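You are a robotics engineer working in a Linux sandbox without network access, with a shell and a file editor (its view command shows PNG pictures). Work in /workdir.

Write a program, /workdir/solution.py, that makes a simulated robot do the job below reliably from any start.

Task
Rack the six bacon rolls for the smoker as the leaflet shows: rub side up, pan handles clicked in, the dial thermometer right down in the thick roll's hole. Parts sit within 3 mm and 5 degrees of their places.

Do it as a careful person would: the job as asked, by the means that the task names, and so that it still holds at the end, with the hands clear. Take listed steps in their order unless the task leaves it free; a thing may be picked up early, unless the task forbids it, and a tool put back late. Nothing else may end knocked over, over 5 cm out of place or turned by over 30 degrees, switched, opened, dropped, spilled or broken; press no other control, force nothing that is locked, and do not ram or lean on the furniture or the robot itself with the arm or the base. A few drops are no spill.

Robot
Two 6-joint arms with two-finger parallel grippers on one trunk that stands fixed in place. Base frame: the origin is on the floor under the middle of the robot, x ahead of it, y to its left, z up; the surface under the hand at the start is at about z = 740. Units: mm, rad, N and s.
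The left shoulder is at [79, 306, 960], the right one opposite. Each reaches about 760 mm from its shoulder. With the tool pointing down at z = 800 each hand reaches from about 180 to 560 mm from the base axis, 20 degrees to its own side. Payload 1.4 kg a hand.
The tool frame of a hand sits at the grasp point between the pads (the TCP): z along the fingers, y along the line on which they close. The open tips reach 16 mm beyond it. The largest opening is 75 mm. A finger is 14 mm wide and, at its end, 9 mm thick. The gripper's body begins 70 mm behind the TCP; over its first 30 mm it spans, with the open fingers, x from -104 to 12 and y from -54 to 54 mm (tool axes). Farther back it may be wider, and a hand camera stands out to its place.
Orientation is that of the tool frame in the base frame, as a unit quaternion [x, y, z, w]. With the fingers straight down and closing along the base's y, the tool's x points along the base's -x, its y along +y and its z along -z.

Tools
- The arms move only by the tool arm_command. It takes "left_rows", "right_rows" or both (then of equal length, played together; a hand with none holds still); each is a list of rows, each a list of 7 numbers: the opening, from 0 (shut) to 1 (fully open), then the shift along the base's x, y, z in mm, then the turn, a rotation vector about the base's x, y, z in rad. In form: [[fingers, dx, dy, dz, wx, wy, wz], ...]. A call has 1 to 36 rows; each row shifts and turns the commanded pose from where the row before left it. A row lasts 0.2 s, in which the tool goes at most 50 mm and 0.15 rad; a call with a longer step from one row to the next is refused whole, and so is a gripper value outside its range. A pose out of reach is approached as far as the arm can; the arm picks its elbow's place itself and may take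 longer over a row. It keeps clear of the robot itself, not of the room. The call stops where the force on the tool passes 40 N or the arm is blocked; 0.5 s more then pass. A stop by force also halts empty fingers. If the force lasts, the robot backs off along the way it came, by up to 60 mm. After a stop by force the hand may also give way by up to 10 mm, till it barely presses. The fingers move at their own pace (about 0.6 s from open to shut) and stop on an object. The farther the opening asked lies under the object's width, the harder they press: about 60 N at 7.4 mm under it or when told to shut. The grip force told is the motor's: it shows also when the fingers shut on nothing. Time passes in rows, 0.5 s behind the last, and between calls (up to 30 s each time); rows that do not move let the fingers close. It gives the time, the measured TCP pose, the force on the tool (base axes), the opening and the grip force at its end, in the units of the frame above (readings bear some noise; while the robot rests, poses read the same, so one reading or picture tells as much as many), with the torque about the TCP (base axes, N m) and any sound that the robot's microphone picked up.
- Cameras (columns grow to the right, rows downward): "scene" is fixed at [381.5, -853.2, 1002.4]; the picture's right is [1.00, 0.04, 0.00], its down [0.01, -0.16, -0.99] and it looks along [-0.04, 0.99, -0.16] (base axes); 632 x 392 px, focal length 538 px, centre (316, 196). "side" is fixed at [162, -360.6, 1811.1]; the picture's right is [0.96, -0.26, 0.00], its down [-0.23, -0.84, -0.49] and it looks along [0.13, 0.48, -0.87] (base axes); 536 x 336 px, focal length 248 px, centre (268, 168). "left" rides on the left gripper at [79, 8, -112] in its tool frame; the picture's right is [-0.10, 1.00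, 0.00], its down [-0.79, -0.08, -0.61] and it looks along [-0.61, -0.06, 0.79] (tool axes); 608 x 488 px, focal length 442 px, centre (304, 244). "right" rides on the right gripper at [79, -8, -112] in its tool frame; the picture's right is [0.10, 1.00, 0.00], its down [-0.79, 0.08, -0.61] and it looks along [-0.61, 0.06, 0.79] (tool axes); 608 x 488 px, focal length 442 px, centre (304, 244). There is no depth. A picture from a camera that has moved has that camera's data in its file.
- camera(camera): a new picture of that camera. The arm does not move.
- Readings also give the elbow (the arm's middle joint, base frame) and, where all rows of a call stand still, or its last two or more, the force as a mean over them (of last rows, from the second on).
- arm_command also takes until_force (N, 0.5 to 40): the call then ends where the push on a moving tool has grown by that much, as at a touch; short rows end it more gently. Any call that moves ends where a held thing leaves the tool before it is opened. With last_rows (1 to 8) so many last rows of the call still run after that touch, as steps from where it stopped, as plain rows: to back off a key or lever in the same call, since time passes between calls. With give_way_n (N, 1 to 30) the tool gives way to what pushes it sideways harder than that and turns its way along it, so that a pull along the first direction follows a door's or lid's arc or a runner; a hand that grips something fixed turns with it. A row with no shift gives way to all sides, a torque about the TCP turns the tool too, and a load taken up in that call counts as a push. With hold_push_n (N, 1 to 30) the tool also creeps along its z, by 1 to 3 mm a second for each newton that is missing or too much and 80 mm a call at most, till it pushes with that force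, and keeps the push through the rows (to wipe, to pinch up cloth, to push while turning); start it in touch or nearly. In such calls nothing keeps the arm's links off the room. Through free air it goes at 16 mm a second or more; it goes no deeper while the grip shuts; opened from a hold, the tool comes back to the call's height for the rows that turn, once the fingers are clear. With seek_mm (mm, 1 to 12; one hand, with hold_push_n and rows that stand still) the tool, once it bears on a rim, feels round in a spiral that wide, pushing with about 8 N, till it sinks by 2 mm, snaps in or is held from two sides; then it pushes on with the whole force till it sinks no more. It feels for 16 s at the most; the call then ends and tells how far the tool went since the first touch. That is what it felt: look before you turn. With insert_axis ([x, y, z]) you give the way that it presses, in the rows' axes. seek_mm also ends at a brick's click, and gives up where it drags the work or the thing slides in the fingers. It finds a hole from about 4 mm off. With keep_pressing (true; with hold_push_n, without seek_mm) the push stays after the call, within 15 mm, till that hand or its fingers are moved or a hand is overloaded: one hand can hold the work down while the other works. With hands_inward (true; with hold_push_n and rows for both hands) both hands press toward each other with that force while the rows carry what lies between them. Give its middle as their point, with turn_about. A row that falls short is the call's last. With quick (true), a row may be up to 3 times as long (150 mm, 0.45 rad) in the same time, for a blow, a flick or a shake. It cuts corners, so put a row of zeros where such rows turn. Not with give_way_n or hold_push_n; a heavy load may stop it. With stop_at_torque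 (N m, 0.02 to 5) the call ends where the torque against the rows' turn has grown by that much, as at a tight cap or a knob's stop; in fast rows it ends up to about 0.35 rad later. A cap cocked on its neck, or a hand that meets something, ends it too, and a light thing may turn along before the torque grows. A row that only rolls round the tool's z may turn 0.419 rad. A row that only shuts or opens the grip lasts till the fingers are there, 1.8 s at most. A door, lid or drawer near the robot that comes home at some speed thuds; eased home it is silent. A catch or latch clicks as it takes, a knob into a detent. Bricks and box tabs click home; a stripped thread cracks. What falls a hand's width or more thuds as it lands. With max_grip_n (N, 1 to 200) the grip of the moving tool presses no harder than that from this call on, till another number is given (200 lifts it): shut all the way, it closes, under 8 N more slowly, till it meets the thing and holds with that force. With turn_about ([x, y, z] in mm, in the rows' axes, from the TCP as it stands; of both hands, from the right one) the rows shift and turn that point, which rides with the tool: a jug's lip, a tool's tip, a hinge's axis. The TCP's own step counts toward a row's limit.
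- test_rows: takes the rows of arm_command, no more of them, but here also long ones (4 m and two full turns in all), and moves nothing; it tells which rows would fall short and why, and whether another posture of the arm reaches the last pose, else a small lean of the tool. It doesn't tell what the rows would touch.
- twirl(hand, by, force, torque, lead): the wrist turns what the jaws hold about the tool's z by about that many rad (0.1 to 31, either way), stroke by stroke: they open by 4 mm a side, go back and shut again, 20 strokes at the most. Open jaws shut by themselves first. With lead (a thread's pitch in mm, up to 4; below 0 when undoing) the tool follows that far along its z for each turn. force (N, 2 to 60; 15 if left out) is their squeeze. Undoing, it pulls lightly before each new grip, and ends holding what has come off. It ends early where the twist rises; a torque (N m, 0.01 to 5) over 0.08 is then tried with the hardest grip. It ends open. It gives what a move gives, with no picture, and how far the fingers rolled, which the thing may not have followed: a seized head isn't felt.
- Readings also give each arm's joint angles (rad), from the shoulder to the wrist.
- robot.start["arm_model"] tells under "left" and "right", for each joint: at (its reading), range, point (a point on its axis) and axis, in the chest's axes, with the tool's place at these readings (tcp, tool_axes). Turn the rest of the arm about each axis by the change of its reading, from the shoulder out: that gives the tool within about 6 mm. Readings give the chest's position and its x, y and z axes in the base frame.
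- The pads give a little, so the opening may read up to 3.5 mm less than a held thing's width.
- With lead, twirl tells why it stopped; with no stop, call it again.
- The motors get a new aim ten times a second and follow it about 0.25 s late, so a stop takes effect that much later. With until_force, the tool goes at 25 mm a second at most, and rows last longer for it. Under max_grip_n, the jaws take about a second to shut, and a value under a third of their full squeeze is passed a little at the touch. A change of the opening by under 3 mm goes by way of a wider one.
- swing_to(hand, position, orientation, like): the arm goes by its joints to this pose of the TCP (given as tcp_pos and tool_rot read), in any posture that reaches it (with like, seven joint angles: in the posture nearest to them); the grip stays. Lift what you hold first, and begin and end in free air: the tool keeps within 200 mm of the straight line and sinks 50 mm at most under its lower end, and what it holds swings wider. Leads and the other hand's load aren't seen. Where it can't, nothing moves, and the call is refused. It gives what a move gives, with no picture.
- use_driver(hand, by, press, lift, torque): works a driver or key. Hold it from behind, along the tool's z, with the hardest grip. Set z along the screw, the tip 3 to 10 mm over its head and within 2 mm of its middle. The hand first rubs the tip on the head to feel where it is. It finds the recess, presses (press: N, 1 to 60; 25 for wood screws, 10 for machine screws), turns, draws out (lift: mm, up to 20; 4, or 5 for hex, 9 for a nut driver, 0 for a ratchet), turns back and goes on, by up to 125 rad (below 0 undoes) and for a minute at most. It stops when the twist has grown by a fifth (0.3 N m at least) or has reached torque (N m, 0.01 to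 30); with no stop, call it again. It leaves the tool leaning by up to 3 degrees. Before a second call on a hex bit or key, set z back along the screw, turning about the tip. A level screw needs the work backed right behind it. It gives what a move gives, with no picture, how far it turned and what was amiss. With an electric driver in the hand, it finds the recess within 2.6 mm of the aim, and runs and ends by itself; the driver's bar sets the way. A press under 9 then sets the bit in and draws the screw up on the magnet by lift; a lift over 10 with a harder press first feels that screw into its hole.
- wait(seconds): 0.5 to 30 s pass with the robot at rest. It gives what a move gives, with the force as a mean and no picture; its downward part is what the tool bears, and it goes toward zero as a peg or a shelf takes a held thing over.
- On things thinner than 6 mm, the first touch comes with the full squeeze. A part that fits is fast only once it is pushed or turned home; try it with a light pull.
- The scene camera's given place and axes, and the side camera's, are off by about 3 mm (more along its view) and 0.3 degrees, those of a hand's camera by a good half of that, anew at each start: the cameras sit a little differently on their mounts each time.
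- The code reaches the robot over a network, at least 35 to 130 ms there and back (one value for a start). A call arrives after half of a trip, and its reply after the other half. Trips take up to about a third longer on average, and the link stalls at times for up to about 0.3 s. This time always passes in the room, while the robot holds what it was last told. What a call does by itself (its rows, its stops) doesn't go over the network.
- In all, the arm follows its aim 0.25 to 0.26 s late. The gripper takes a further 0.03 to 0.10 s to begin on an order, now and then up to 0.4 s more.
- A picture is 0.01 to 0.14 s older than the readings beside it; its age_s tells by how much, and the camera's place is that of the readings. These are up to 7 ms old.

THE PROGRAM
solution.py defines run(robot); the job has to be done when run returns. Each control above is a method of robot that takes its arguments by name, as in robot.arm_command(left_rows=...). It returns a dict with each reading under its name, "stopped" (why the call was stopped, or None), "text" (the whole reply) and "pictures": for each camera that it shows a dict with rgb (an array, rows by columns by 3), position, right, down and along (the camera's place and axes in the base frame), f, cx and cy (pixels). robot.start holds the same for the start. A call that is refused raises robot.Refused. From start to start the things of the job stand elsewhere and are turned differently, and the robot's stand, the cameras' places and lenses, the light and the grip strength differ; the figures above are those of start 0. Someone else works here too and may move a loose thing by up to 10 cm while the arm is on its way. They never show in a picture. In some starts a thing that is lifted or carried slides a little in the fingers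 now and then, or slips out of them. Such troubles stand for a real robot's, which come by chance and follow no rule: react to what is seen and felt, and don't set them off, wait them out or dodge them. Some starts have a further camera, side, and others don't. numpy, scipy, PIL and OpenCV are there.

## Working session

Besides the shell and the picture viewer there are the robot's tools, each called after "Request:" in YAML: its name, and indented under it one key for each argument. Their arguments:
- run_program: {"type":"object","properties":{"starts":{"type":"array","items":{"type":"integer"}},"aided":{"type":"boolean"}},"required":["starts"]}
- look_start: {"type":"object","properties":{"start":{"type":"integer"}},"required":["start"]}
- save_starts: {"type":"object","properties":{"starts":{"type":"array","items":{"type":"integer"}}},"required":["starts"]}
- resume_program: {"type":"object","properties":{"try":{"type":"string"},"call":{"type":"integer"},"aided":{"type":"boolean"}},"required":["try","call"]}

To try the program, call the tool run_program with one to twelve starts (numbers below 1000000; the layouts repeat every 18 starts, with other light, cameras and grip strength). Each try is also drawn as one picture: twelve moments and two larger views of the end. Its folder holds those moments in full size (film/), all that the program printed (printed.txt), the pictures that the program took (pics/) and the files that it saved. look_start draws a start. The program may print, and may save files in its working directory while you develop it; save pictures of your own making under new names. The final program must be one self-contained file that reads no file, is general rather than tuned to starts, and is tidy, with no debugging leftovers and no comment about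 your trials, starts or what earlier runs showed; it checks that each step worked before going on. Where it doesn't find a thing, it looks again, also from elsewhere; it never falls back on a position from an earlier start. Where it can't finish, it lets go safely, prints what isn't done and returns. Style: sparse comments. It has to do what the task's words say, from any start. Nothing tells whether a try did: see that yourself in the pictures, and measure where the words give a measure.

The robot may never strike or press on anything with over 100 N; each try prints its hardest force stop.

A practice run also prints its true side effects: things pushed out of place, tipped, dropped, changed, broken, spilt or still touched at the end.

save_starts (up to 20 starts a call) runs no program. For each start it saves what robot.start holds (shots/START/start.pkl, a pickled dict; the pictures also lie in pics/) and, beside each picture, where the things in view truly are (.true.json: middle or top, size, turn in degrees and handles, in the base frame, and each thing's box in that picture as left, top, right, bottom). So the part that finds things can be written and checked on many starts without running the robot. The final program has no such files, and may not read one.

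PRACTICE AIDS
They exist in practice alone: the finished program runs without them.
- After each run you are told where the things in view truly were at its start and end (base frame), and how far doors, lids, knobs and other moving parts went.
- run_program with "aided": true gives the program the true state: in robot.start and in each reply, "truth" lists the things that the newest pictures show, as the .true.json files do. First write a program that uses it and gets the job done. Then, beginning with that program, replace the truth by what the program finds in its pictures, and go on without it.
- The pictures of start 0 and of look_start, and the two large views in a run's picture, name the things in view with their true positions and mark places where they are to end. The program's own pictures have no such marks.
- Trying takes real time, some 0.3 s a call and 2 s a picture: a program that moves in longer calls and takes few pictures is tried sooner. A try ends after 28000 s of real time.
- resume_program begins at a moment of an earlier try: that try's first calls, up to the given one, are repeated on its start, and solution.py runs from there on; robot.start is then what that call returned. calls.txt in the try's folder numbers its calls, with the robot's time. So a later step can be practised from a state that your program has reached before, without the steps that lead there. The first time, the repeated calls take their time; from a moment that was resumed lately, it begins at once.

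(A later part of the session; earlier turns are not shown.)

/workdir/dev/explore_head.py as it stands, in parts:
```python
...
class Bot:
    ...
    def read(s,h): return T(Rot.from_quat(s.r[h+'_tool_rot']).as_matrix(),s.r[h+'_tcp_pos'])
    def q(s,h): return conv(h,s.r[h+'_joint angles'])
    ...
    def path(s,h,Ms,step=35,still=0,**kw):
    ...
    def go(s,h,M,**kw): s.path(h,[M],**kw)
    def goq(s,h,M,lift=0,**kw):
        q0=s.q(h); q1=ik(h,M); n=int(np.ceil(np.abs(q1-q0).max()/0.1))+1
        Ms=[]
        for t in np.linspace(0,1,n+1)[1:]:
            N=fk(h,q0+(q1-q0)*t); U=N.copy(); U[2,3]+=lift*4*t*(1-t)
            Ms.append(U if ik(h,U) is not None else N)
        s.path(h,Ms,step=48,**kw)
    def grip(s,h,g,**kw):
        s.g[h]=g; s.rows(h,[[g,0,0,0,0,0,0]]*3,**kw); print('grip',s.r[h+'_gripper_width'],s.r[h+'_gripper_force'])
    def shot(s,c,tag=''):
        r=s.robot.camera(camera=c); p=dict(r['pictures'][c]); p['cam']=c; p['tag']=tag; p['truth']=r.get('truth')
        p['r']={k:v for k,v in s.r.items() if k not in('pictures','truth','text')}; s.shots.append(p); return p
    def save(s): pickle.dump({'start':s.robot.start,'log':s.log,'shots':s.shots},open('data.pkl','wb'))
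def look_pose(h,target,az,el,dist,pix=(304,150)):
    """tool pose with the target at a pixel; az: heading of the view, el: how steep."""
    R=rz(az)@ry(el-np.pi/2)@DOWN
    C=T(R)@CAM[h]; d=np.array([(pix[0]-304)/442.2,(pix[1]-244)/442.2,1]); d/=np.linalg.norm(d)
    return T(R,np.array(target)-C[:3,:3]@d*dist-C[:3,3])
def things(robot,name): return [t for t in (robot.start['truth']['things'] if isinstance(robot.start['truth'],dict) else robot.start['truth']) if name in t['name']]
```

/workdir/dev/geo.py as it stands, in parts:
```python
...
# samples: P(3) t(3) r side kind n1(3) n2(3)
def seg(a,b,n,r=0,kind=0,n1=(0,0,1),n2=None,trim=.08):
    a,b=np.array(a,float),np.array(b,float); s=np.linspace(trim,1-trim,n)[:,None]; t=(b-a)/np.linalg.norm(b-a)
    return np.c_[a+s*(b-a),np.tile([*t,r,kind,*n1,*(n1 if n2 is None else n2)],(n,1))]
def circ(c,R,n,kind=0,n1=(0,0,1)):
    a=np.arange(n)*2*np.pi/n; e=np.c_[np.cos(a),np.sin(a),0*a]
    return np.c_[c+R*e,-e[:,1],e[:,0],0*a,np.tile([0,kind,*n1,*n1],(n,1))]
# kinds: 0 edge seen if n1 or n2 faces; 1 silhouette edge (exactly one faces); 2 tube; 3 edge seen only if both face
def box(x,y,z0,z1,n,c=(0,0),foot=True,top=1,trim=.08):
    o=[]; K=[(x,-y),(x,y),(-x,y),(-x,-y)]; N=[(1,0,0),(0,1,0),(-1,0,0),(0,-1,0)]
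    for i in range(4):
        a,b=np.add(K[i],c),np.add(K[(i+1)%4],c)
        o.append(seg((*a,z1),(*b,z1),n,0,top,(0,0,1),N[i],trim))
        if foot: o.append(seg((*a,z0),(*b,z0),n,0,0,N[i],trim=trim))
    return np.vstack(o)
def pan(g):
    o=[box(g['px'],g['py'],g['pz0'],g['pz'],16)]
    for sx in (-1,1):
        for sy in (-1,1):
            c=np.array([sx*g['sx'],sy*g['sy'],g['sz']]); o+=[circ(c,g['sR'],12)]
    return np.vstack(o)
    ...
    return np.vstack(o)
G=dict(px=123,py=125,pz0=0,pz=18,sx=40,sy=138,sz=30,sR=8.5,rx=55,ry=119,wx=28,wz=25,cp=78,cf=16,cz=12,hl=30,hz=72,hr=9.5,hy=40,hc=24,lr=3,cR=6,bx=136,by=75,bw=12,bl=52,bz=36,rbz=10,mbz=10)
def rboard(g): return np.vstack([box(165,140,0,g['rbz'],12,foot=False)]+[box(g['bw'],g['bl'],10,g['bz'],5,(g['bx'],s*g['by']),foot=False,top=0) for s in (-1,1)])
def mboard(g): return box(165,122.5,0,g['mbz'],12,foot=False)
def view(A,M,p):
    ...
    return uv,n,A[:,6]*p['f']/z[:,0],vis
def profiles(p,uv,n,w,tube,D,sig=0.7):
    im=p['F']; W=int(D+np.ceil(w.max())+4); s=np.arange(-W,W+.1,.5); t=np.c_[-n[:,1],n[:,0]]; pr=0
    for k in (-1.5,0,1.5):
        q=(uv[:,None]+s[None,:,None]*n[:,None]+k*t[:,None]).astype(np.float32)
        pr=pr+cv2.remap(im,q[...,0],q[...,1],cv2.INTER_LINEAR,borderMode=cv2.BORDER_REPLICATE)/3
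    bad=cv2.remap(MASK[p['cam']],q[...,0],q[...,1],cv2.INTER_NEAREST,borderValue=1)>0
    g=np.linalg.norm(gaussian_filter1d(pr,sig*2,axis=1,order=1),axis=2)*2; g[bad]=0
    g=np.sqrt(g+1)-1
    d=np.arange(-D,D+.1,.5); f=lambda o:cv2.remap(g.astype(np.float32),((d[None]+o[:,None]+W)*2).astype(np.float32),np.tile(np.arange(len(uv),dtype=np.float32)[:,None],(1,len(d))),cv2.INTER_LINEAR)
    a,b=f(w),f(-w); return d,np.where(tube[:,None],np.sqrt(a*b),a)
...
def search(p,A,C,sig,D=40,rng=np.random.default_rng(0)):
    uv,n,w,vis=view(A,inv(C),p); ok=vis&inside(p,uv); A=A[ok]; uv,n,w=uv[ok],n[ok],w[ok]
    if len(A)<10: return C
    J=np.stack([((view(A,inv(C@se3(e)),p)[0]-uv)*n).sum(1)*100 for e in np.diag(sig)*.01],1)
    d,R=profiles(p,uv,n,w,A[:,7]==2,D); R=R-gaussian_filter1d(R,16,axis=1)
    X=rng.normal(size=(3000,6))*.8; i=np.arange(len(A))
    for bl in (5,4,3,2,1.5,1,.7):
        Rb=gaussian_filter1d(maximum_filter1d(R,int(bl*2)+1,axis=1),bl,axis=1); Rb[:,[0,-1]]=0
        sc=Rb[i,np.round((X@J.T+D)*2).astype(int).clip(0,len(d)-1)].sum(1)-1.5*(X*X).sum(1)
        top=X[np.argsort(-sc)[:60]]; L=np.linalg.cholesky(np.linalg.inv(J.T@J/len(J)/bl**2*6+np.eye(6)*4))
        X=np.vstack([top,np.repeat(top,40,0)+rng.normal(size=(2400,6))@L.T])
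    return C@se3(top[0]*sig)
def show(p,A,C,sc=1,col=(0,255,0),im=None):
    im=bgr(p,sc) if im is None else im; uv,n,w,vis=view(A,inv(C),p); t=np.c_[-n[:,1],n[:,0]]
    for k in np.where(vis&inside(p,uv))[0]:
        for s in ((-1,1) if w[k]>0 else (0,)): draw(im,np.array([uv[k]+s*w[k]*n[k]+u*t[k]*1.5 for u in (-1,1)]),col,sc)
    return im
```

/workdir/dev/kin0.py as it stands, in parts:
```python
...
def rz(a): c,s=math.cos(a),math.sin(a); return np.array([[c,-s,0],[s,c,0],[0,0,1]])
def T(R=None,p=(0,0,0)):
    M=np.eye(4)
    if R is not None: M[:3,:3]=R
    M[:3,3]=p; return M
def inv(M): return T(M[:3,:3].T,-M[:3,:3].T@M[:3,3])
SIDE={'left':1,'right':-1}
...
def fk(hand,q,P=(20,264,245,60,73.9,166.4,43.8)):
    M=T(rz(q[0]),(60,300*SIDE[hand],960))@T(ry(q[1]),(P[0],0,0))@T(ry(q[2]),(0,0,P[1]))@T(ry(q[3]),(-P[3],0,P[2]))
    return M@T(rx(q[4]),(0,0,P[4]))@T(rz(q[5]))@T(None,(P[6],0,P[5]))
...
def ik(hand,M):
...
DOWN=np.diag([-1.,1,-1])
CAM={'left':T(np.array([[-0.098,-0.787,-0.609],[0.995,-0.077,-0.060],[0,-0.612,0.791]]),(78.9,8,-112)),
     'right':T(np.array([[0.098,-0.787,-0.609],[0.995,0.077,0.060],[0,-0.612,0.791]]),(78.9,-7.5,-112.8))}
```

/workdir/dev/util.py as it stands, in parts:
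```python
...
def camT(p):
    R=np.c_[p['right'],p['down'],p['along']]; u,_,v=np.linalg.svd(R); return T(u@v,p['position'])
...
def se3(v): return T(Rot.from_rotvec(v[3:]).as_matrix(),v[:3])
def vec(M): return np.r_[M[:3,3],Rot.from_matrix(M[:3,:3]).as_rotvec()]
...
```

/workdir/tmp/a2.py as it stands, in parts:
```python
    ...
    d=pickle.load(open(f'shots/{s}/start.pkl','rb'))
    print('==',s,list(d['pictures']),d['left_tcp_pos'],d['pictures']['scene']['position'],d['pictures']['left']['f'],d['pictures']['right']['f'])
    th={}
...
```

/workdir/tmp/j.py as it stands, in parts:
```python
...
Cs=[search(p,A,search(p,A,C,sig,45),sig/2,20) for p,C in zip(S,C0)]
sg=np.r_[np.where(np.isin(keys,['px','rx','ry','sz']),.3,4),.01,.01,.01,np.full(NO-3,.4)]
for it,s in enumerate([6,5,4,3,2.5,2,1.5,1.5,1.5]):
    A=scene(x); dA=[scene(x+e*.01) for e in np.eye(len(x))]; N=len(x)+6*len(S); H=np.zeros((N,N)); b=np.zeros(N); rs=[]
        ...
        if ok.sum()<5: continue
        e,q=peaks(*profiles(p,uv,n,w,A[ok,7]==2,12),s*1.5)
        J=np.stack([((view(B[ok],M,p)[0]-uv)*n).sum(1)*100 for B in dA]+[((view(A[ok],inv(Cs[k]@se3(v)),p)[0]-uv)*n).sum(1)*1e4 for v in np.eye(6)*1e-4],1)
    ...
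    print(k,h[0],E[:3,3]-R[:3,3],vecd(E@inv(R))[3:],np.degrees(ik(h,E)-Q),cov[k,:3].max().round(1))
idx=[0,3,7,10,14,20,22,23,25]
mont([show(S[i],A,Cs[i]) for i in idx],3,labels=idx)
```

View /workdir/tmp/m.png

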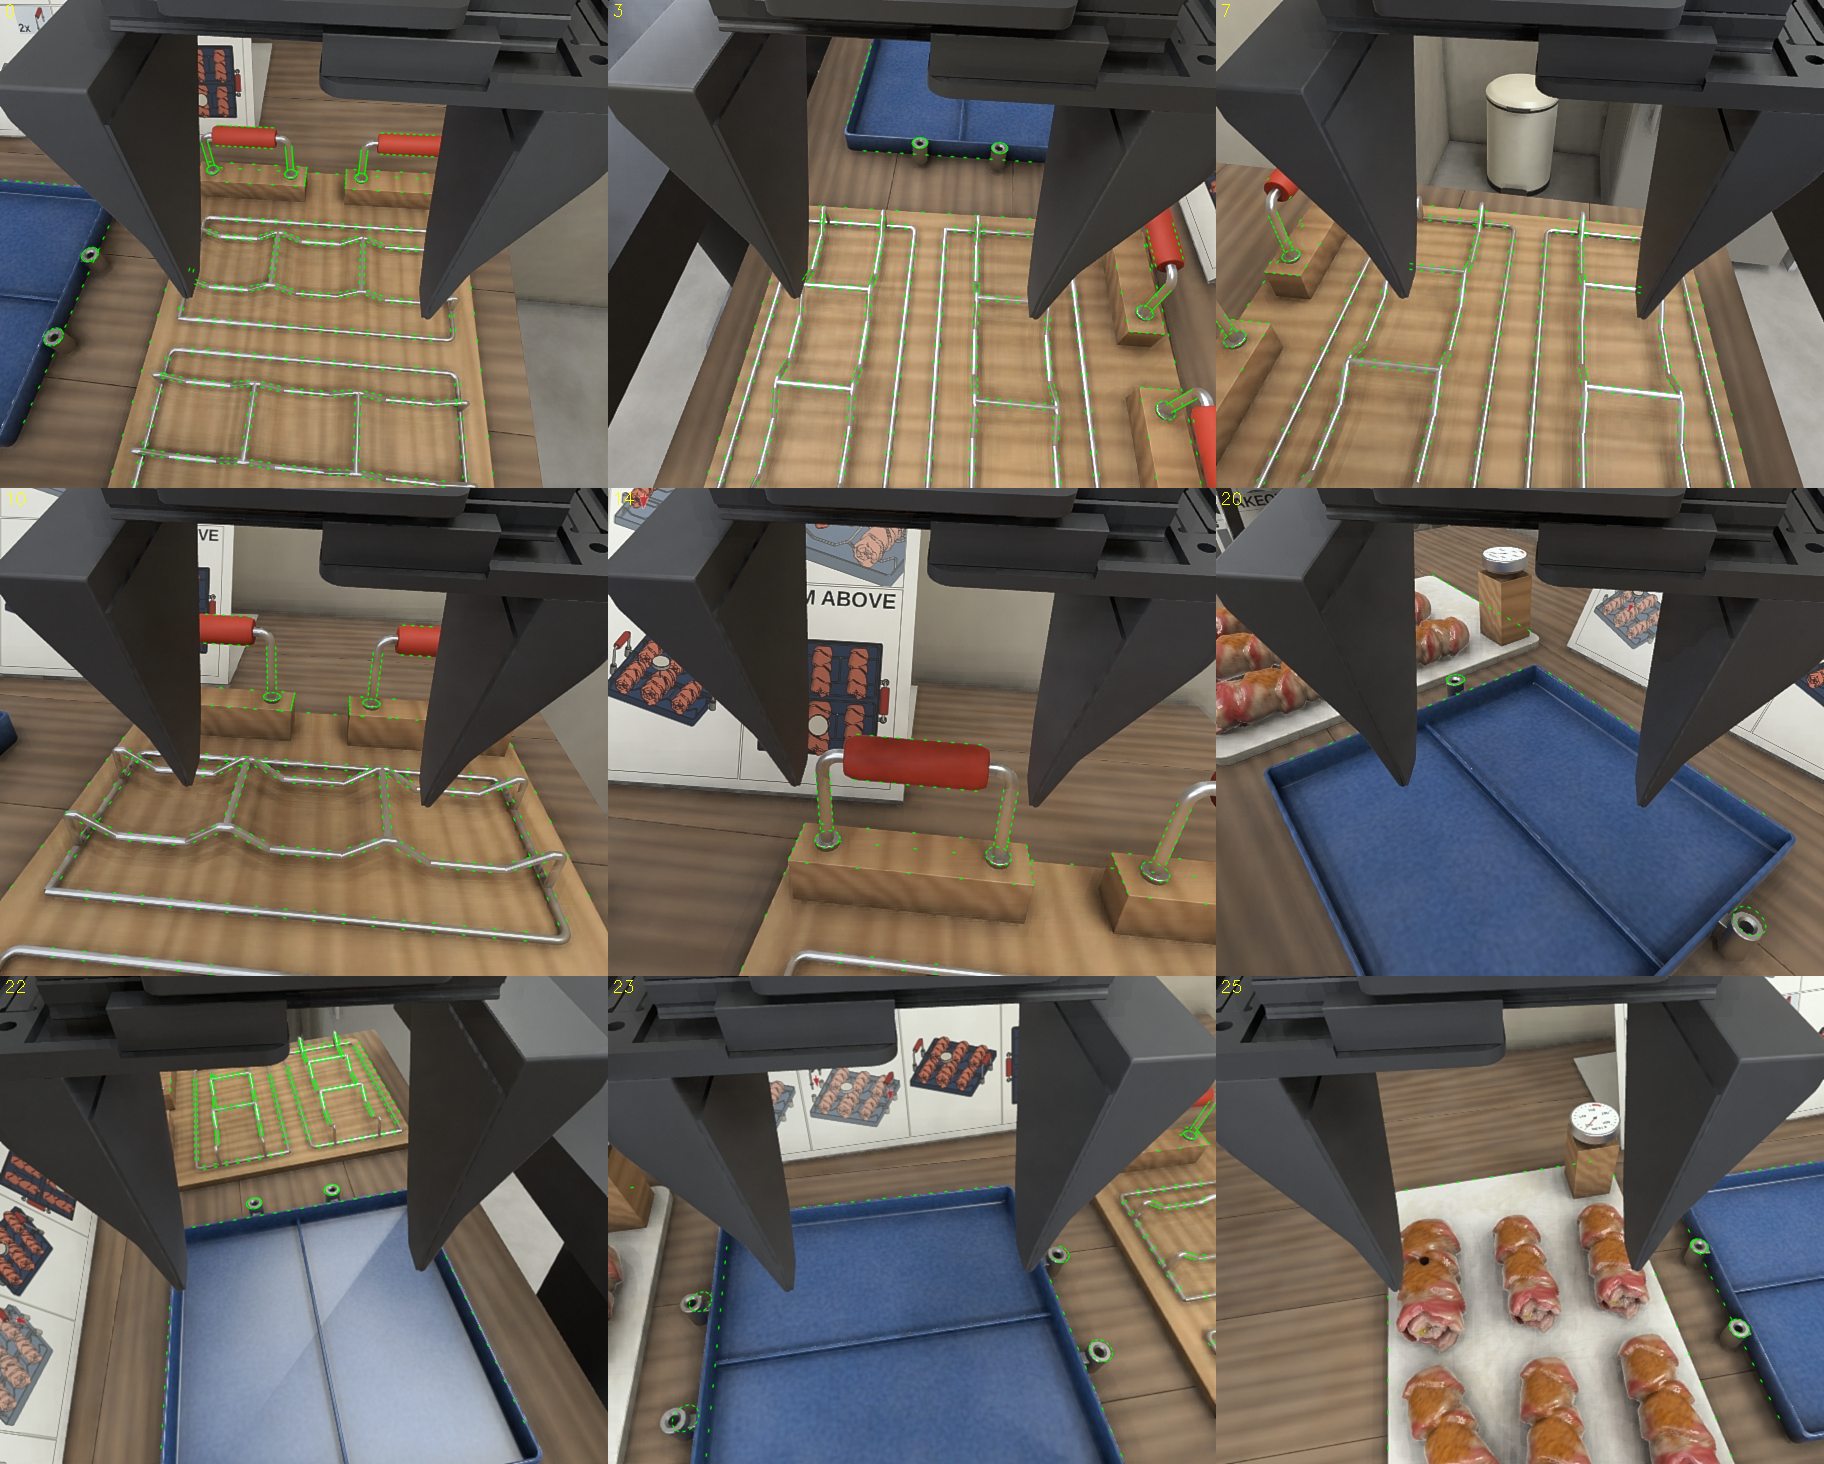

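```bash
cd /workdir; python3 - <<'E'
import re
s=open('dev/geo.py').read()
s=s.replace("def seg(a,b,n,r=0,kind=0,n1=(0,0,1),n2=None,trim=.08):","def seg(a,b,n,r=0,kind=0,n1=(0,0,1),n2=None,trim=.08,col=(0,0,0)):")
s=s.replace("*(n1 if n2 is None else n2)],(n,1))]","*(n1 if n2 is None else n2),*col],(n,1))]")
s=s.replace("def circ(c,R,n,kind=0,n1=(0,0,1)):","def circ(c,R,n,kind=0,n1=(0,0,1),col=(0,0,0)):").replace("np.tile([0,kind,*n1,*n1],(n,1))","np.tile([0,kind,*n1,*n1,*col],(n,1))")
s=s.replace("top=1,trim=.08):","top=1,trim=.08,col=(0,0,0)):").replace("(0,0,1),N[i],trim))","(0,0,1),N[i],trim,col))").replace("N[i],trim=trim))","N[i],trim=trim,col=col))")
s=s.replace("o=[box(g['px'],g['py'],g['pz0'],g['pz'],16)]","o=[box(g['px'],g['py'],g['pz0'],g['pz'],16,foot=False,col=(0,.7,0))]+[seg((x*g['px0'],y*g['py0'],g['pz0']),(-y*g['px0'],x*g['py0'],g['pz0']),16,0,0,((x-y)/2,(x+y)/2,0),col=(0,.7,0)) for x,y in ((1,-1),(1,1),(-1,1),(-1,-1))]")
s=s.replace("o+=[circ(c,g['sR'],12)]","o+=[circ(c,g['sR'],12,col=(-.7,.7,0))]")
s=s.replace("G=dict(px=123,py=125,pz0=0,pz=18,","G=dict(px=123,py=125,px0=123,py0=125,pz0=0,pz=22,").replace("sR=8.5","sR=8").replace("wx=28","wx=27").replace("bw=12,bl=52","bw=13,bl=55")
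s=s.replace("return box(165,122.5,0,g['mbz'],12,foot=False)","return box(165,122.5,0,g['mbz'],12,foot=False,col=(-.7,.7,0))")
s=s.replace("def profiles(p,uv,n,w,tube,D,sig=0.7):","def profiles(p,uv,n,w,A,D,sig=0.7):\n    tube=A[:,7]==2")
s=s.replace("g=np.linalg.norm(gaussian_filter1d(pr,sig*2,axis=1,order=1),axis=2)*2; g[bad]=0","gr=gaussian_filter1d(pr,sig*2,axis=1,order=1)*2; g=np.where(A[:,14:17].any(1)[:,None],np.maximum(-(gr*A[:,None,14:17]).sum(2),0),np.linalg.norm(gr,axis=2)); g[bad]=0")
s=s.replace("A[:,7]==2,D)","A,D)")
open('dev/geo.py','w').write(s)
s=open('tmp/j.py').read().replace("A[ok,7]==2,12","A[ok],12").replace("['px','rx','ry','sz']","['px','rx','ry','pz0']").replace("idx=[0,3,7,10,14,20,22,23,25]\nmont([show(S[i],A,Cs[i]) for i in idx],3,labels=idx)","idx=[20,23,29,33]\nmont([show(S[i],A,Cs[i]) for i in idx],2,labels=idx)")
s+="pickle.dump((Cs,np.linalg.inv(H)[len(x):,len(x):]),open('tmp/C4cov.pkl','wb'))\n"
open('tmp/j.py','w').write(s)
E
python3 tmp/j.py | awk 'NR<4 || NR>27'
```

```text
[0.18 0.18 0.15 0.21 0.19 0.17 0.24 0.28 0.24 0.22 0.2  0.22 0.28 0.22 0.14 0.19 0.22 0.17 0.16 0.18 0.15 0.17 0.14 0.53 0.24 0.12 0.17 0.14 0.18 0.23 0.04 0.14 0.03
 0.25 0.69]
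{'px': 123.0, 'py': 126.9, 'px0': 119.6, 'py0': 125.9, 'pz0': 0.6, 'pz': 22.2, 'sx': 39.9, 'sy': 138.6, 'sz': 28.3, 'sR': 7.4, 'rx': 55.0, 'ry': 119.2, 'wx': 27.0, 'wz': 25.0, 'cp': 78.1, 'cf': 16.1, 'cz': 11.8, 'hl': 30.0, 'hz': 71.6, 'hr': 9.5, 'hy': 40.0, 'hc': 23.9, 'lr': 3.0, 'cR': 5.8, 'bx': 136.1, 'by': 75.2, 'bw': 13.0, 'bl': 55.0, 'bz': 35.0, 'rbz': 8.6, 'mbz': 8.9}
17 r [ 0.44 -3.04 -2.79] [0.27 2.42 1.48] [-0.66  2.36 -3.37  2.96 -1.02 -2.05] 0.4Traceback (most recent call last):
  File "/workdir/tmp/j.py", line 30, in <module>
    print(k,h[0],E[:3,3]-R[:3,3],vecd(E@inv(R))[3:],np.degrees(ik(h,E)-Q),cov[k,:3].max().round(1))
                                                               ~~~~~~~^~
TypeError: unsupported operand type(s) for -: 'NoneType' and 'float'
```

View /workdir/tmp/m.png

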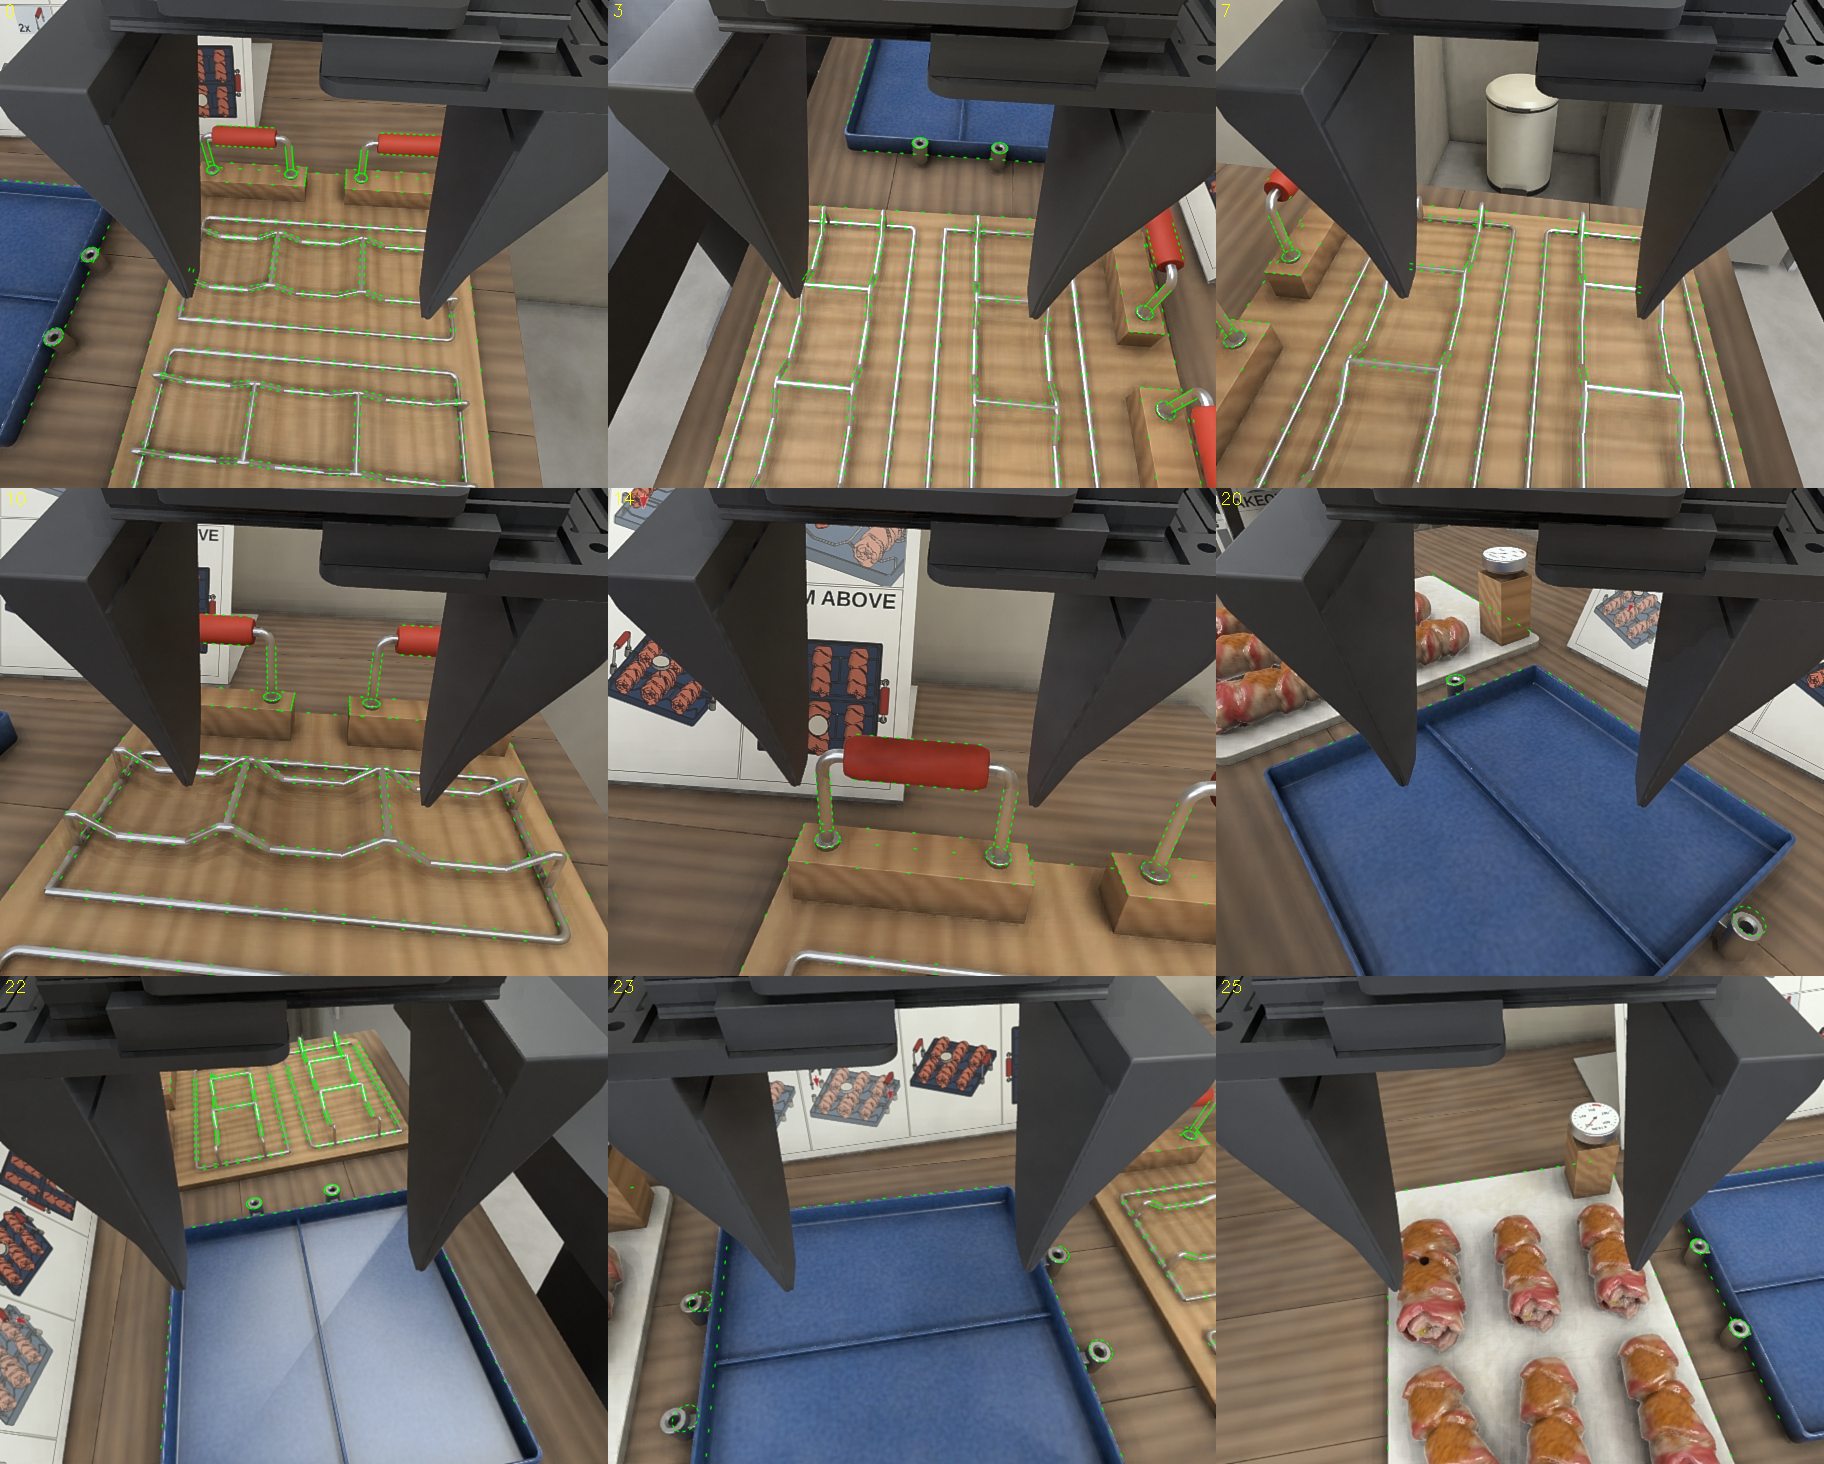

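```bash
cd /workdir; sed -i 's/np.degrees(ik(h,E)-Q),//; s/^G=dict(px=123,py=125,px0=123,py0=125/G=dict(px=123,py=128,px0=122,py0=127/' tmp/j.py dev/geo.py; sed -i 's/\[6,5,4,3,2.5,2,1.5,1.5,1.5\]/[8,8,6,5,4,3,2.5,2,1.5,1.5,1.5]/' tmp/j.py; python3 tmp/j.py | awk 'NR==3 || NR>28'
cat > tmp/k.py <<'E'
import sys; sys.path.insert(0,'dev')
from util import *
d=pickle.load(open(sys.argv[1],'rb')); S=d['shots']; Cs,cov=pickle.load(open(sys.argv[2],'rb'))
def jac(f,n): 
    M=f(np.zeros(n)); return np.stack([vec(inv(M)@f(e))*1e5 for e in np.eye(n)*1e-5],1)
for h in SIDE:
    rows=[]
    for k,p in enumerate(S):
        c=cov[6*k:6*k+6,6*k:6*k+6]
        if p['cam']!=h or np.sqrt(np.diag(c))[:3].max()>1.3: continue
        C0=camT(p); R=C0@inv(CAM[h]); q=ik(h,R); e=vec(inv(C0)@Cs[k])
        arm=lambda i:[R[0,3],R[1,3]]
        Jq=jac(lambda v:fk(h,q+v)@CAM[h],6)
        Jt=jac(lambda v:R@se3(v)@CAM[h],6); Jw=jac(lambda v:T(Rot.from_rotvec(v[3:]).as_matrix()@R[:3,:3],R[:3,3]+v[:3])@CAM[h],6)
        Jb=jac(lambda v:T(None,(60,300*SIDE[h],960))@se3(v)@T(None,(-60,-300*SIDE[h],-960))@C0,6)
        Jp=np.stack([(fk(h,q+v)[:3,3]-fk(h,q)[:3,3])*1e5 for v in np.eye(6)*1e-5],1); g=Jp[2]/300
        Jl=jac(lambda v:fk(h,q,np.array((20,264,245,60,73.9,166.4,43.8))+v)@CAM[h],7)
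        rows.append((e,Jq,Jt,Jw,Jb,Jq[:,1:5]*g[1:5],Jl,k))
    A=np.array([1,1,1,100,100,100.])
    Tt=np.linalg.inv(rows[0][2])
    for name,parts in dict(joint=[1],tool=[2],world=[3],joint_tool=[1,2],tool_world=[2,3],joint_tool_base=[1,2,4],jt_grav=[1,2,5],jt_grav_base=[1,2,4,5],jtw=[1,2,3],all=[1,2,3,4,5,6]).items():
        J=np.vstack([A[:,None]*(Tt@np.hstack([r[i] for i in parts])) for r in rows]); e=np.hstack([A*(Tt@r[0]) for r in rows])
        sg=np.hstack([{1:[.05]*6,2:[2,2,2,.05,.05,.05],3:[4,4,4,.05,.05,.05],4:[3,3,3,.01,.01,.01],5:[.03]*4,6:[2]*7}[i] for i in parts])
        x=np.linalg.solve(J.T@J+np.diag(1/sg**2),J.T@e); res=(e-J@x).reshape(-1,6)*[1,1,1,.573,.573,.573]
        print(h,len(rows),name,res.std(0), np.where(sg<1,np.degrees(x),x) if 'grav' in name or name=='joint_tool' else '')
E
python3 tmp/k.py runs/005_start4/data.pkl tmp/C4cov.pkl
```

```text
{'px': 123.2, 'py': 127.7, 'px0': 119.8, 'py0': 126.0, 'pz0': 0.6, 'pz': 21.8, 'sx': 39.9, 'sy': 138.8, 'sz': 28.3, 'sR': 7.4, 'rx': 55.0, 'ry': 119.2, 'wx': 27.0, 'wz': 25.1, 'cp': 78.0, 'cf': 16.2, 'cz': 11.8, 'hl': 30.0, 'hz': 71.6, 'hr': 9.5, 'hy': 40.0, 'hc': 23.9, 'lr': 3.0, 'cR': 5.8, 'bx': 136.0, 'by': 75.1, 'bw': 13.0, 'bl': 55.0, 'bz': 35.0, 'rbz': 8.6, 'mbz': 8.9}
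18 r [ 2.15 -3.71 -4.86] [-0.91  1.29  1.32] 0.9
19 r [ 2.11 -1.14 -5.36] [-0.74  1.88  1.58] 1.3
20 r [ 2.27 -6.41 -6.25] [-1.44  1.01  1.4 ] 0.6
21 l [ -2.59 -12.99  -2.74] [-1.24 -4.71 -3.56] 0.7
22 l [ -1.81 -12.42   0.18] [-0.74 -4.84 -3.54] 0.5
23 l [-1.78 -9.59 -5.69] [-1.51 -4.69 -3.56] 0.5
24 l [ -1.59 -12.08   1.37] [-0.83 -5.07 -3.2 ] 0.6
25 l [ 1.    3.38 -3.85] [ 1.57 -4.15 -3.64] 1.2
26 l [ 0.28  0.65 -1.26] [ 1.51 -4.08 -3.55] 0.8
27 l [ 0.41 -1.62  2.52] [ 1.7  -3.74 -3.37] 1.3
28 l [-0.81  2.27 -4.18] [ 2.11 -4.32 -3.74] 1.9
29 l [ 6.51 -0.63  1.42] [ 2.28 -2.39 -3.82] 4.1
30 l [ 4.09 -0.37  2.79] [ 2.04 -1.26 -3.48] 5.9
31 l [ 1.25 -3.69  0.44] [ 1.13 -2.52 -3.72] 4.3
32 l [ 0.38 -2.09 10.38] [ 2.21 -3.32 -2.57] 5.1
33 l [ 0.31 -5.55  2.52] [ 1.78 -5.27 -3.17] 0.8
34 l [ 7.85 -2.12  2.36] [ 0.77 -1.01 -3.07] 5.9
left 8 joint [4.62 3.19 2.08 0.48 0.2  0.16] 
left 8 tool [4.62 4.75 2.54 1.79 2.05 0.53] 
left 8 world [3.85 4.81 2.74 1.02 1.05 0.17] 
left 8 joint_tool [3.75 3.18 1.65 0.74 0.35 0.2 ] [-1.84 -2.11  2.36 -3.65 -2.47 -1.45  0.37 -2.97  2.13  0.16 -1.22  3.21]
left 8 tool_world [3.59 4.54 2.53 0.95 1.05 0.18] 
left 8 joint_tool_base [0.63 0.69 0.4  0.3  0.13 0.1 ] 
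left 8 jt_grav [3.46 3.29 1.41 0.61 0.32 0.17] [-1.73 -3.9   4.64 -4.33 -2.32 -1.42 -0.49 -3.    0.77  0.25 -1.03  3.28 -1.38  1.96  0.08  1.07]
left 8 jt_grav_base [0.63 0.69 0.28 0.24 0.12 0.09] [ -0.84  -0.76   1.04  -4.14  -1.64   0.67  -2.62  -0.85   0.79   0.15  -0.45   2.01 -14.42  -0.78  -0.18   0.09  -0.5   -0.03  -0.51   0.43  -0.09   0.04]
left 8 jtw [0.55 0.52 0.6  0.11 0.15 0.12] 
left 8 all [0.5  0.51 0.19 0.09 0.11 0.09] 
right 20 joint [1.62 1.56 1.37 0.34 0.38 0.13] 
right 20 tool [1.91 1.9  1.14 0.93 1.02 0.2 ] 
right 20 world [1.69 1.97 1.13 0.55 0.58 0.21] 
right 20 joint_tool [1.44 1.45 1.17 0.33 0.36 0.13] [-0.64  0.7  -0.37  0.67 -1.13 -0.87 -2.17  0.12  1.    0.2   0.28 -1.06]
right 20 tool_world [1.56 1.9  1.2  0.38 0.57 0.2 ] 
right 20 joint_tool_base [0.4  0.56 0.33 0.11 0.28 0.11] 
right 20 jt_grav [1.24 1.42 0.81 0.28 0.29 0.13] [-0.63  1.46 -2.    1.24 -1.12 -0.87 -1.52  0.12  2.62  0.2   0.28 -1.06  0.59 -1.38 -0.54 -1.26]
right 20 jt_grav_base [0.38 0.5  0.33 0.08 0.15 0.11] [-0.33  0.21  0.43  1.21 -1.17 -0.57 -1.54  0.3   1.3   0.12  0.12 -1.05  6.41 -1.26 -1.99 -0.17 -0.8  -0.01 -0.23 -0.04 -1.04 -0.94]
right 20 jtw [0.5  0.54 0.88 0.15 0.27 0.11] 
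right 20 all [0.36 0.47 0.3  0.08 0.13 0.11] 
```

```bash
cd /workdir; cat > tmp/x.py <<'E'
def run(robot):
    b=Bot(robot); D=np.radians
    def views(h,target,lst,tag,zmin=835,pix=(304,150)):
        for az,el,dist in lst:
            for extra in (0,25,50,80):
                M=look_pose(h,target,D(az),D(el),dist+extra,pix); q=ik(h,M)
                if q is not None and q[2]>0.45 and M[2,3]>zmin and M[0,3]>185 and (M@CAM[h])[0,3]>170 and (M@CAM[h])[2,3]>850: break
            else: print('skip',tag,az,el,dist); continue
            b.goq(h,M,lift=25,still=2); b.shot(h,tag)
    def pick(c,yaw,z):
        R=rz(D(yaw+90))@DOWN
        b.goq('left',T(R,(c[0],c[1],870)),lift=20); b.grip('left',1); b.go('left',T(R,(c[0],c[1],z)),step=20); b.shot('left','pre')
        b.grip('left',0,max_grip_n=20); b.go('left',T(R,(c[0],c[1],870)),step=20); b.shot('left','held')
    def put(c,z):
        b.goq('left',T(DOWN,(c[0],c[1],870))); b.go('left',T(DOWN,(c[0],c[1],z+14)),step=20)
        b.go('left',T(DOWN,(c[0],c[1],z-8)),step=3,until_force=6); print(b.r['left_tcp_pos'])
        b.grip('left',1); b.go('left',T(DOWN,(c[0],c[1],880)),step=20)
    try:
        for h in SIDE:
            o='left' if h=='right' else 'right'; s=-SIDE[h]
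            b.goq(o,T(DOWN,(300,-380*SIDE[h],960)))
            views(h,(315,42,750),[(s*60,90,380),(s*90,80,340),(s*30,85,320),(0,90,300),(-s*30,90,300)],'pan')
            views(h,(315,42-s*138,765),[(s*90,65,220),(s*45,70,200),(0,85,200),(-s*50,90,200)],'socket')
            b.goq(h,T(rz(D(s*90))@DOWN,(320,42-s*15,815)),lift=20)
            for g in (1,.75,.5,.25,0): b.grip(h,g); b.shot(h,'open')
            b.grip(h,1); b.go(h,T(rz(D(s*90))@DOWN,(320,42-s*15,900)))
        b.goq('left',T(DOWN,(300,380,960)))
        sl=min(things(robot,'slim'),key=lambda t:np.hypot(t['centre'][0]-342,t['centre'][1]-262)); th=things(robot,'thick')[0]
        b.goq('right',T(DOWN,(300,-380,960)))
        pick(sl['centre'],sl['yaw'],773); put((375,110),766)
        pick(th['centre'],th['yaw'],776); put((375,-10),770)
        for h in ('left','right'):
            s=-SIDE[h]
            for c,tag in (((375,110,762),'slim'),((375,-10,767),'thick')):
                views(h,c,[(s*a,e,200) for a,e in [(-50,85),(-20,60),(0,100),(20,65),(50,90),(60,55),(90,55),(90,110),(120,80),(145,60),(145,100)]],tag,zmin=825,pix=(304,170))
            b.goq(h,T(DOWN,(300,380*SIDE[h],960)),lift=20)
        for yaw in (0,-90,-45,60):
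            b.goq('left',T(rz(D(yaw))@DOWN,(330,130,830)))
            b.goq('right',look_pose('right',(330,130,890),D(80),D(45),330,(304,170))); b.shot('right','hand')
        b.shot('scene','hand')
    finally: b.save()
E
cat dev/kin0.py dev/explore_head.py tmp/x.py > solution.py; python3 - <<'E'
import sys; sys.path.insert(0,'/workdir')
from solution import *
D=np.radians
M=look_pose('right',(330,130,890),D(80),D(45),330,(304,170)); print(M[:3,3],ik('right',M),(M@CAM['right'])[:3,3])
for yaw in (0,-90,-45,60): print(ik('left',T(rz(D(yaw))@DOWN,(330,130,830))))
E
```

```text
[306.47434062 -48.53788602 961.79602874] [ 0.62249902 -0.09446828  2.11423837  0.50091166 -0.51685616 -0.60455359] [ 290.32197675 -183.33327222  985.76694862]
[-0.49648435  0.46434313  1.86851458  0.80873494 -0.         -0.49648435]
[-0.66975277  0.42341681  1.93079204  0.7873838  -0.          0.90104355]
[-0.58874696  0.48086072  1.84294264  0.81778929 -0.          0.1966512 ]
[-0.4248836   0.34517826  2.04528895  0.75112544 -0.         -1.47208115]
```

Request:
run_program:
  starts: [3]
  aided: true

```text
start 3: the program ran to its end; ended at 287 s after 178 calls; force stops 0; side effects: none; picture: runs/006_start3/film.png
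truly, at the start (base frame, mm): blue drip pan middle [315.0, 42.0, 755.0], turned -90.0 degrees; wire cradle rack middle [230.0, -267.0, 763.0], turned -89.0 degrees; wire cradle rack middle [368.0, -265.0, 763.0], turned -89.0 degrees; slim bacon roll middle [229.0, 455.0, 768.0], turned -12.0 degrees; slim bacon roll middle [208.0, 348.0, 768.0], turned -95.0 degrees; slim bacon roll middle [208.0, 266.0, 768.0], turned -91.0 degrees; slim bacon roll middle [342.0, 262.0, 768.0], turned -94.0 degrees; slim bacon roll middle [347.0, 341.0, 768.0], turned -89.0 degrees; thick bacon roll middle [353.0, 423.0, 773.0], turned -93.0 degrees; dial meat thermometer middle [442.0, 250.0, 798.0], turned -92.0 degrees; red pan handle middle [463.0, -189.0, 795.0], turned 1.0 degrees; red pan handle middle [465.0, -339.0, 795.0], turned 1.0 degrees; rack board middle [328.0, -266.0, 758.0], turned -89.0 degrees; white meat board middle [310.0, 345.0, 780.0], turned -92.0 degrees
truly, at the end (base frame, mm): blue drip pan middle [315.0, 42.0, 755.0], turned -90.0 degrees; wire cradle rack middle [230.0, -267.0, 763.0], turned -89.0 degrees; wire cradle rack middle [368.0, -265.0, 763.0], turned -89.0 degrees; slim bacon roll middle [229.0, 455.0, 768.0], turned -12.0 degrees; slim bacon roll middle [208.0, 348.0, 768.0], turned -95.0 degrees; slim bacon roll middle [209.0, 266.0, 768.0], turned -91.0 degrees; slim bacon roll middle [372.0, 107.0, 762.0], turned -89.0 degrees; slim bacon roll middle [347.0, 341.0, 768.0], turned -89.0 degrees; thick bacon roll middle [370.0, -14.0, 767.0], turned -90.0 degrees; dial meat thermometer middle [443.0, 251.0, 798.0], turned -94.0 degrees; red pan handle middle [463.0, -189.0, 795.0], turned 1.0 degrees; red pan handle middle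 [465.0, -339.0, 795.0], turned 1.0 degrees; white meat board middle [310.0, 345.0, 780.0], turned -92.0 degrees; rack board middle [328.0, -266.0, 758.0], turned -89.0 degrees; leaflet middle [622.0, 13.0, 873.0], turned -90.0 degrees
0.6  0.9 -2.1] [ 0.   0.3 -0.1] F [0.2, -1.0, -0.1] 74.9 0.0
left err [ 0.  -0.9  2.2] [ 0.  -0.3 -0.3] F [-1.0, 1.5, 1.4] 74.9 0.1
left err [ 0.7  0.4 -0.8] [ 0.1  0.  -0. ] F [0.6, -0.8, -0.2] 74.9 0.1
left err [-0.4 -0.1  0. ] [0.1 0.  0.1] F [-1.1, 0.1, 0.5] 74.9 0.1
skip thick -90 110 200
left err [ 0.9 -1.7  0.5] [-0.1  0.  -0. ] F [-1.0, 0.3, 1.0] 74.9 0.1
left err [-1.2  2.1 -0.3] [ 0.2 -0.3  0.2] F [-0.7, 0.1, -0.1] 74.9 0.0
left err [ 0.7 -0.8 -1. ] [-0.1  0.6 -0.2] F [0.9, -2.1, -0.1] 74.9 0.1
left err [-0.   1.1 -0.9] [ 0.3  0.3 -0.2] F [1.2, 0.7, 0.5] 74.9 0.1
right err [-2.2  1.2  1. ] [-0.1  0.3  0.5] F [-0.8, -1.2, -0.7] 74.9 0.1
right err [ 1.6 -1.1 -1.8] [ 0.6 -0.  -0.4] F [0.8, 1.9, 0.1] 74.9 0.1
skip slim 0 100 200
right err [ 0.  -0.5 -0.6] [-0.1 -0.4 -0.1] F [0.5, 1.8, 0.0] 74.9 0.0
skip slim 50 90 200
right err [-0.4  1.1  0.9] [-0.2  0.2  0.1] F [1.0, 1.2, -0.4] 74.9 0.0
right err [-0.2  0.5  0.8] [ 0.1 -0.3 -0.1] F [-1.3, -0.9, 0.5] 74.9 0.1
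skip slim 90 110 200
right err [ 0.6 -0.9  0.6] [-0.   0.3  0.1] F [-0.1, 0.5, 0.4] 74.9 0.1
skip slim 145 60 200
right err [-0.6  0.4  0.6] [-0.1  0.  -0.2] F [-0.6, 0.7, 0.4] 74.9 0.1
right err [ 0.3 -0.3 -2.6] [-0.1  0.   0.7] F [1.0, 1.0, 0.5] 74.9 0.1
right err [ 1.2 -0.9  0.9] [ 0.1  0.3 -0.7] F [1.0, -0.1, 0.8] 74.9 0.1
right err [-0.9  0.3 -0. ] [ 0.3 -0.2 -0. ] F [1.2, 0.1, -0.5] 74.9 0.1
right err [ 0.   0.5 -0.9] [-0.   0.3  0.1] F [1.7, 0.7, -0.3] 74.9 0.2
right err [0.2 0.  2.2] [ 0.1 -0.6  0.2] F [-0.7, -1.2, -0.8] 74.9 0.0
right err [-0.7 -0.6 -1.1] [-0.3  0.5 -0.1] F [1.6, 0.5, 0.4] 74.9 0.1
right err [0.1 1.  1.3] [-0.  -0.3  0.1] F [-1.4, -0.3, -0.1] 74.9 0.1
skip thick 90 110 200
right err [-0.4 -0.8 -0.4] [0.3 0.4 0.1] F [-0.1, -0.6, -0.4] 74.9 0.1
skip thick 145 60 200
right err [-0.2 -0.6  0.2] [ 0.3 -0.1 -0.1] F [0.6, 0.2, -0.2] 74.9 0.0
right err [ 1.5 -0.6 -1.1] [0.1 0.2 0.5] F [0.8, -0.3, -0.5] 74.9 0.1
left err [-0.8  0.4  1.6] [-0.3  0.   0. ] F [-0.2, -0.6, -0.1] 74.9 0.1
right err [-0.7  0.8 -0.8] [-0.2  0.6 -0.4] F [0.6, 0.6, -0.6] 74.9 0.1
left err [ 0.9 -0.1 -0.5] [0.1 0.2 0.3] F [0.0, -0.8, -0.1] 74.9 0.1
right err [-0.6 -0.1 -0.2] [-0.1  0.1  0.1] F [0.5, 0.1, 0.4] 74.9 0.1
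left err [-0.3 -1.   0.2] [ 0.  -0.5 -0.3] F [0.0, -0.6, -1.2] 74.9 0.0
right err [-0.8  0.2 -0.1] [-0.1  0.1  0.1] F [-0.1, -0.3, 0.6] 74.9 0.1
left err [ 0.4 -0.1 -1.4] [-0.   0.3 -0.2] F [1.0, -0.8, -0.7] 74.9 0.1
right err [-0.4  0.2 -0.4] [ 0.2 -0.2  0.2] F [-0.7, -0.2, -0.6] 74.9 0.2
```

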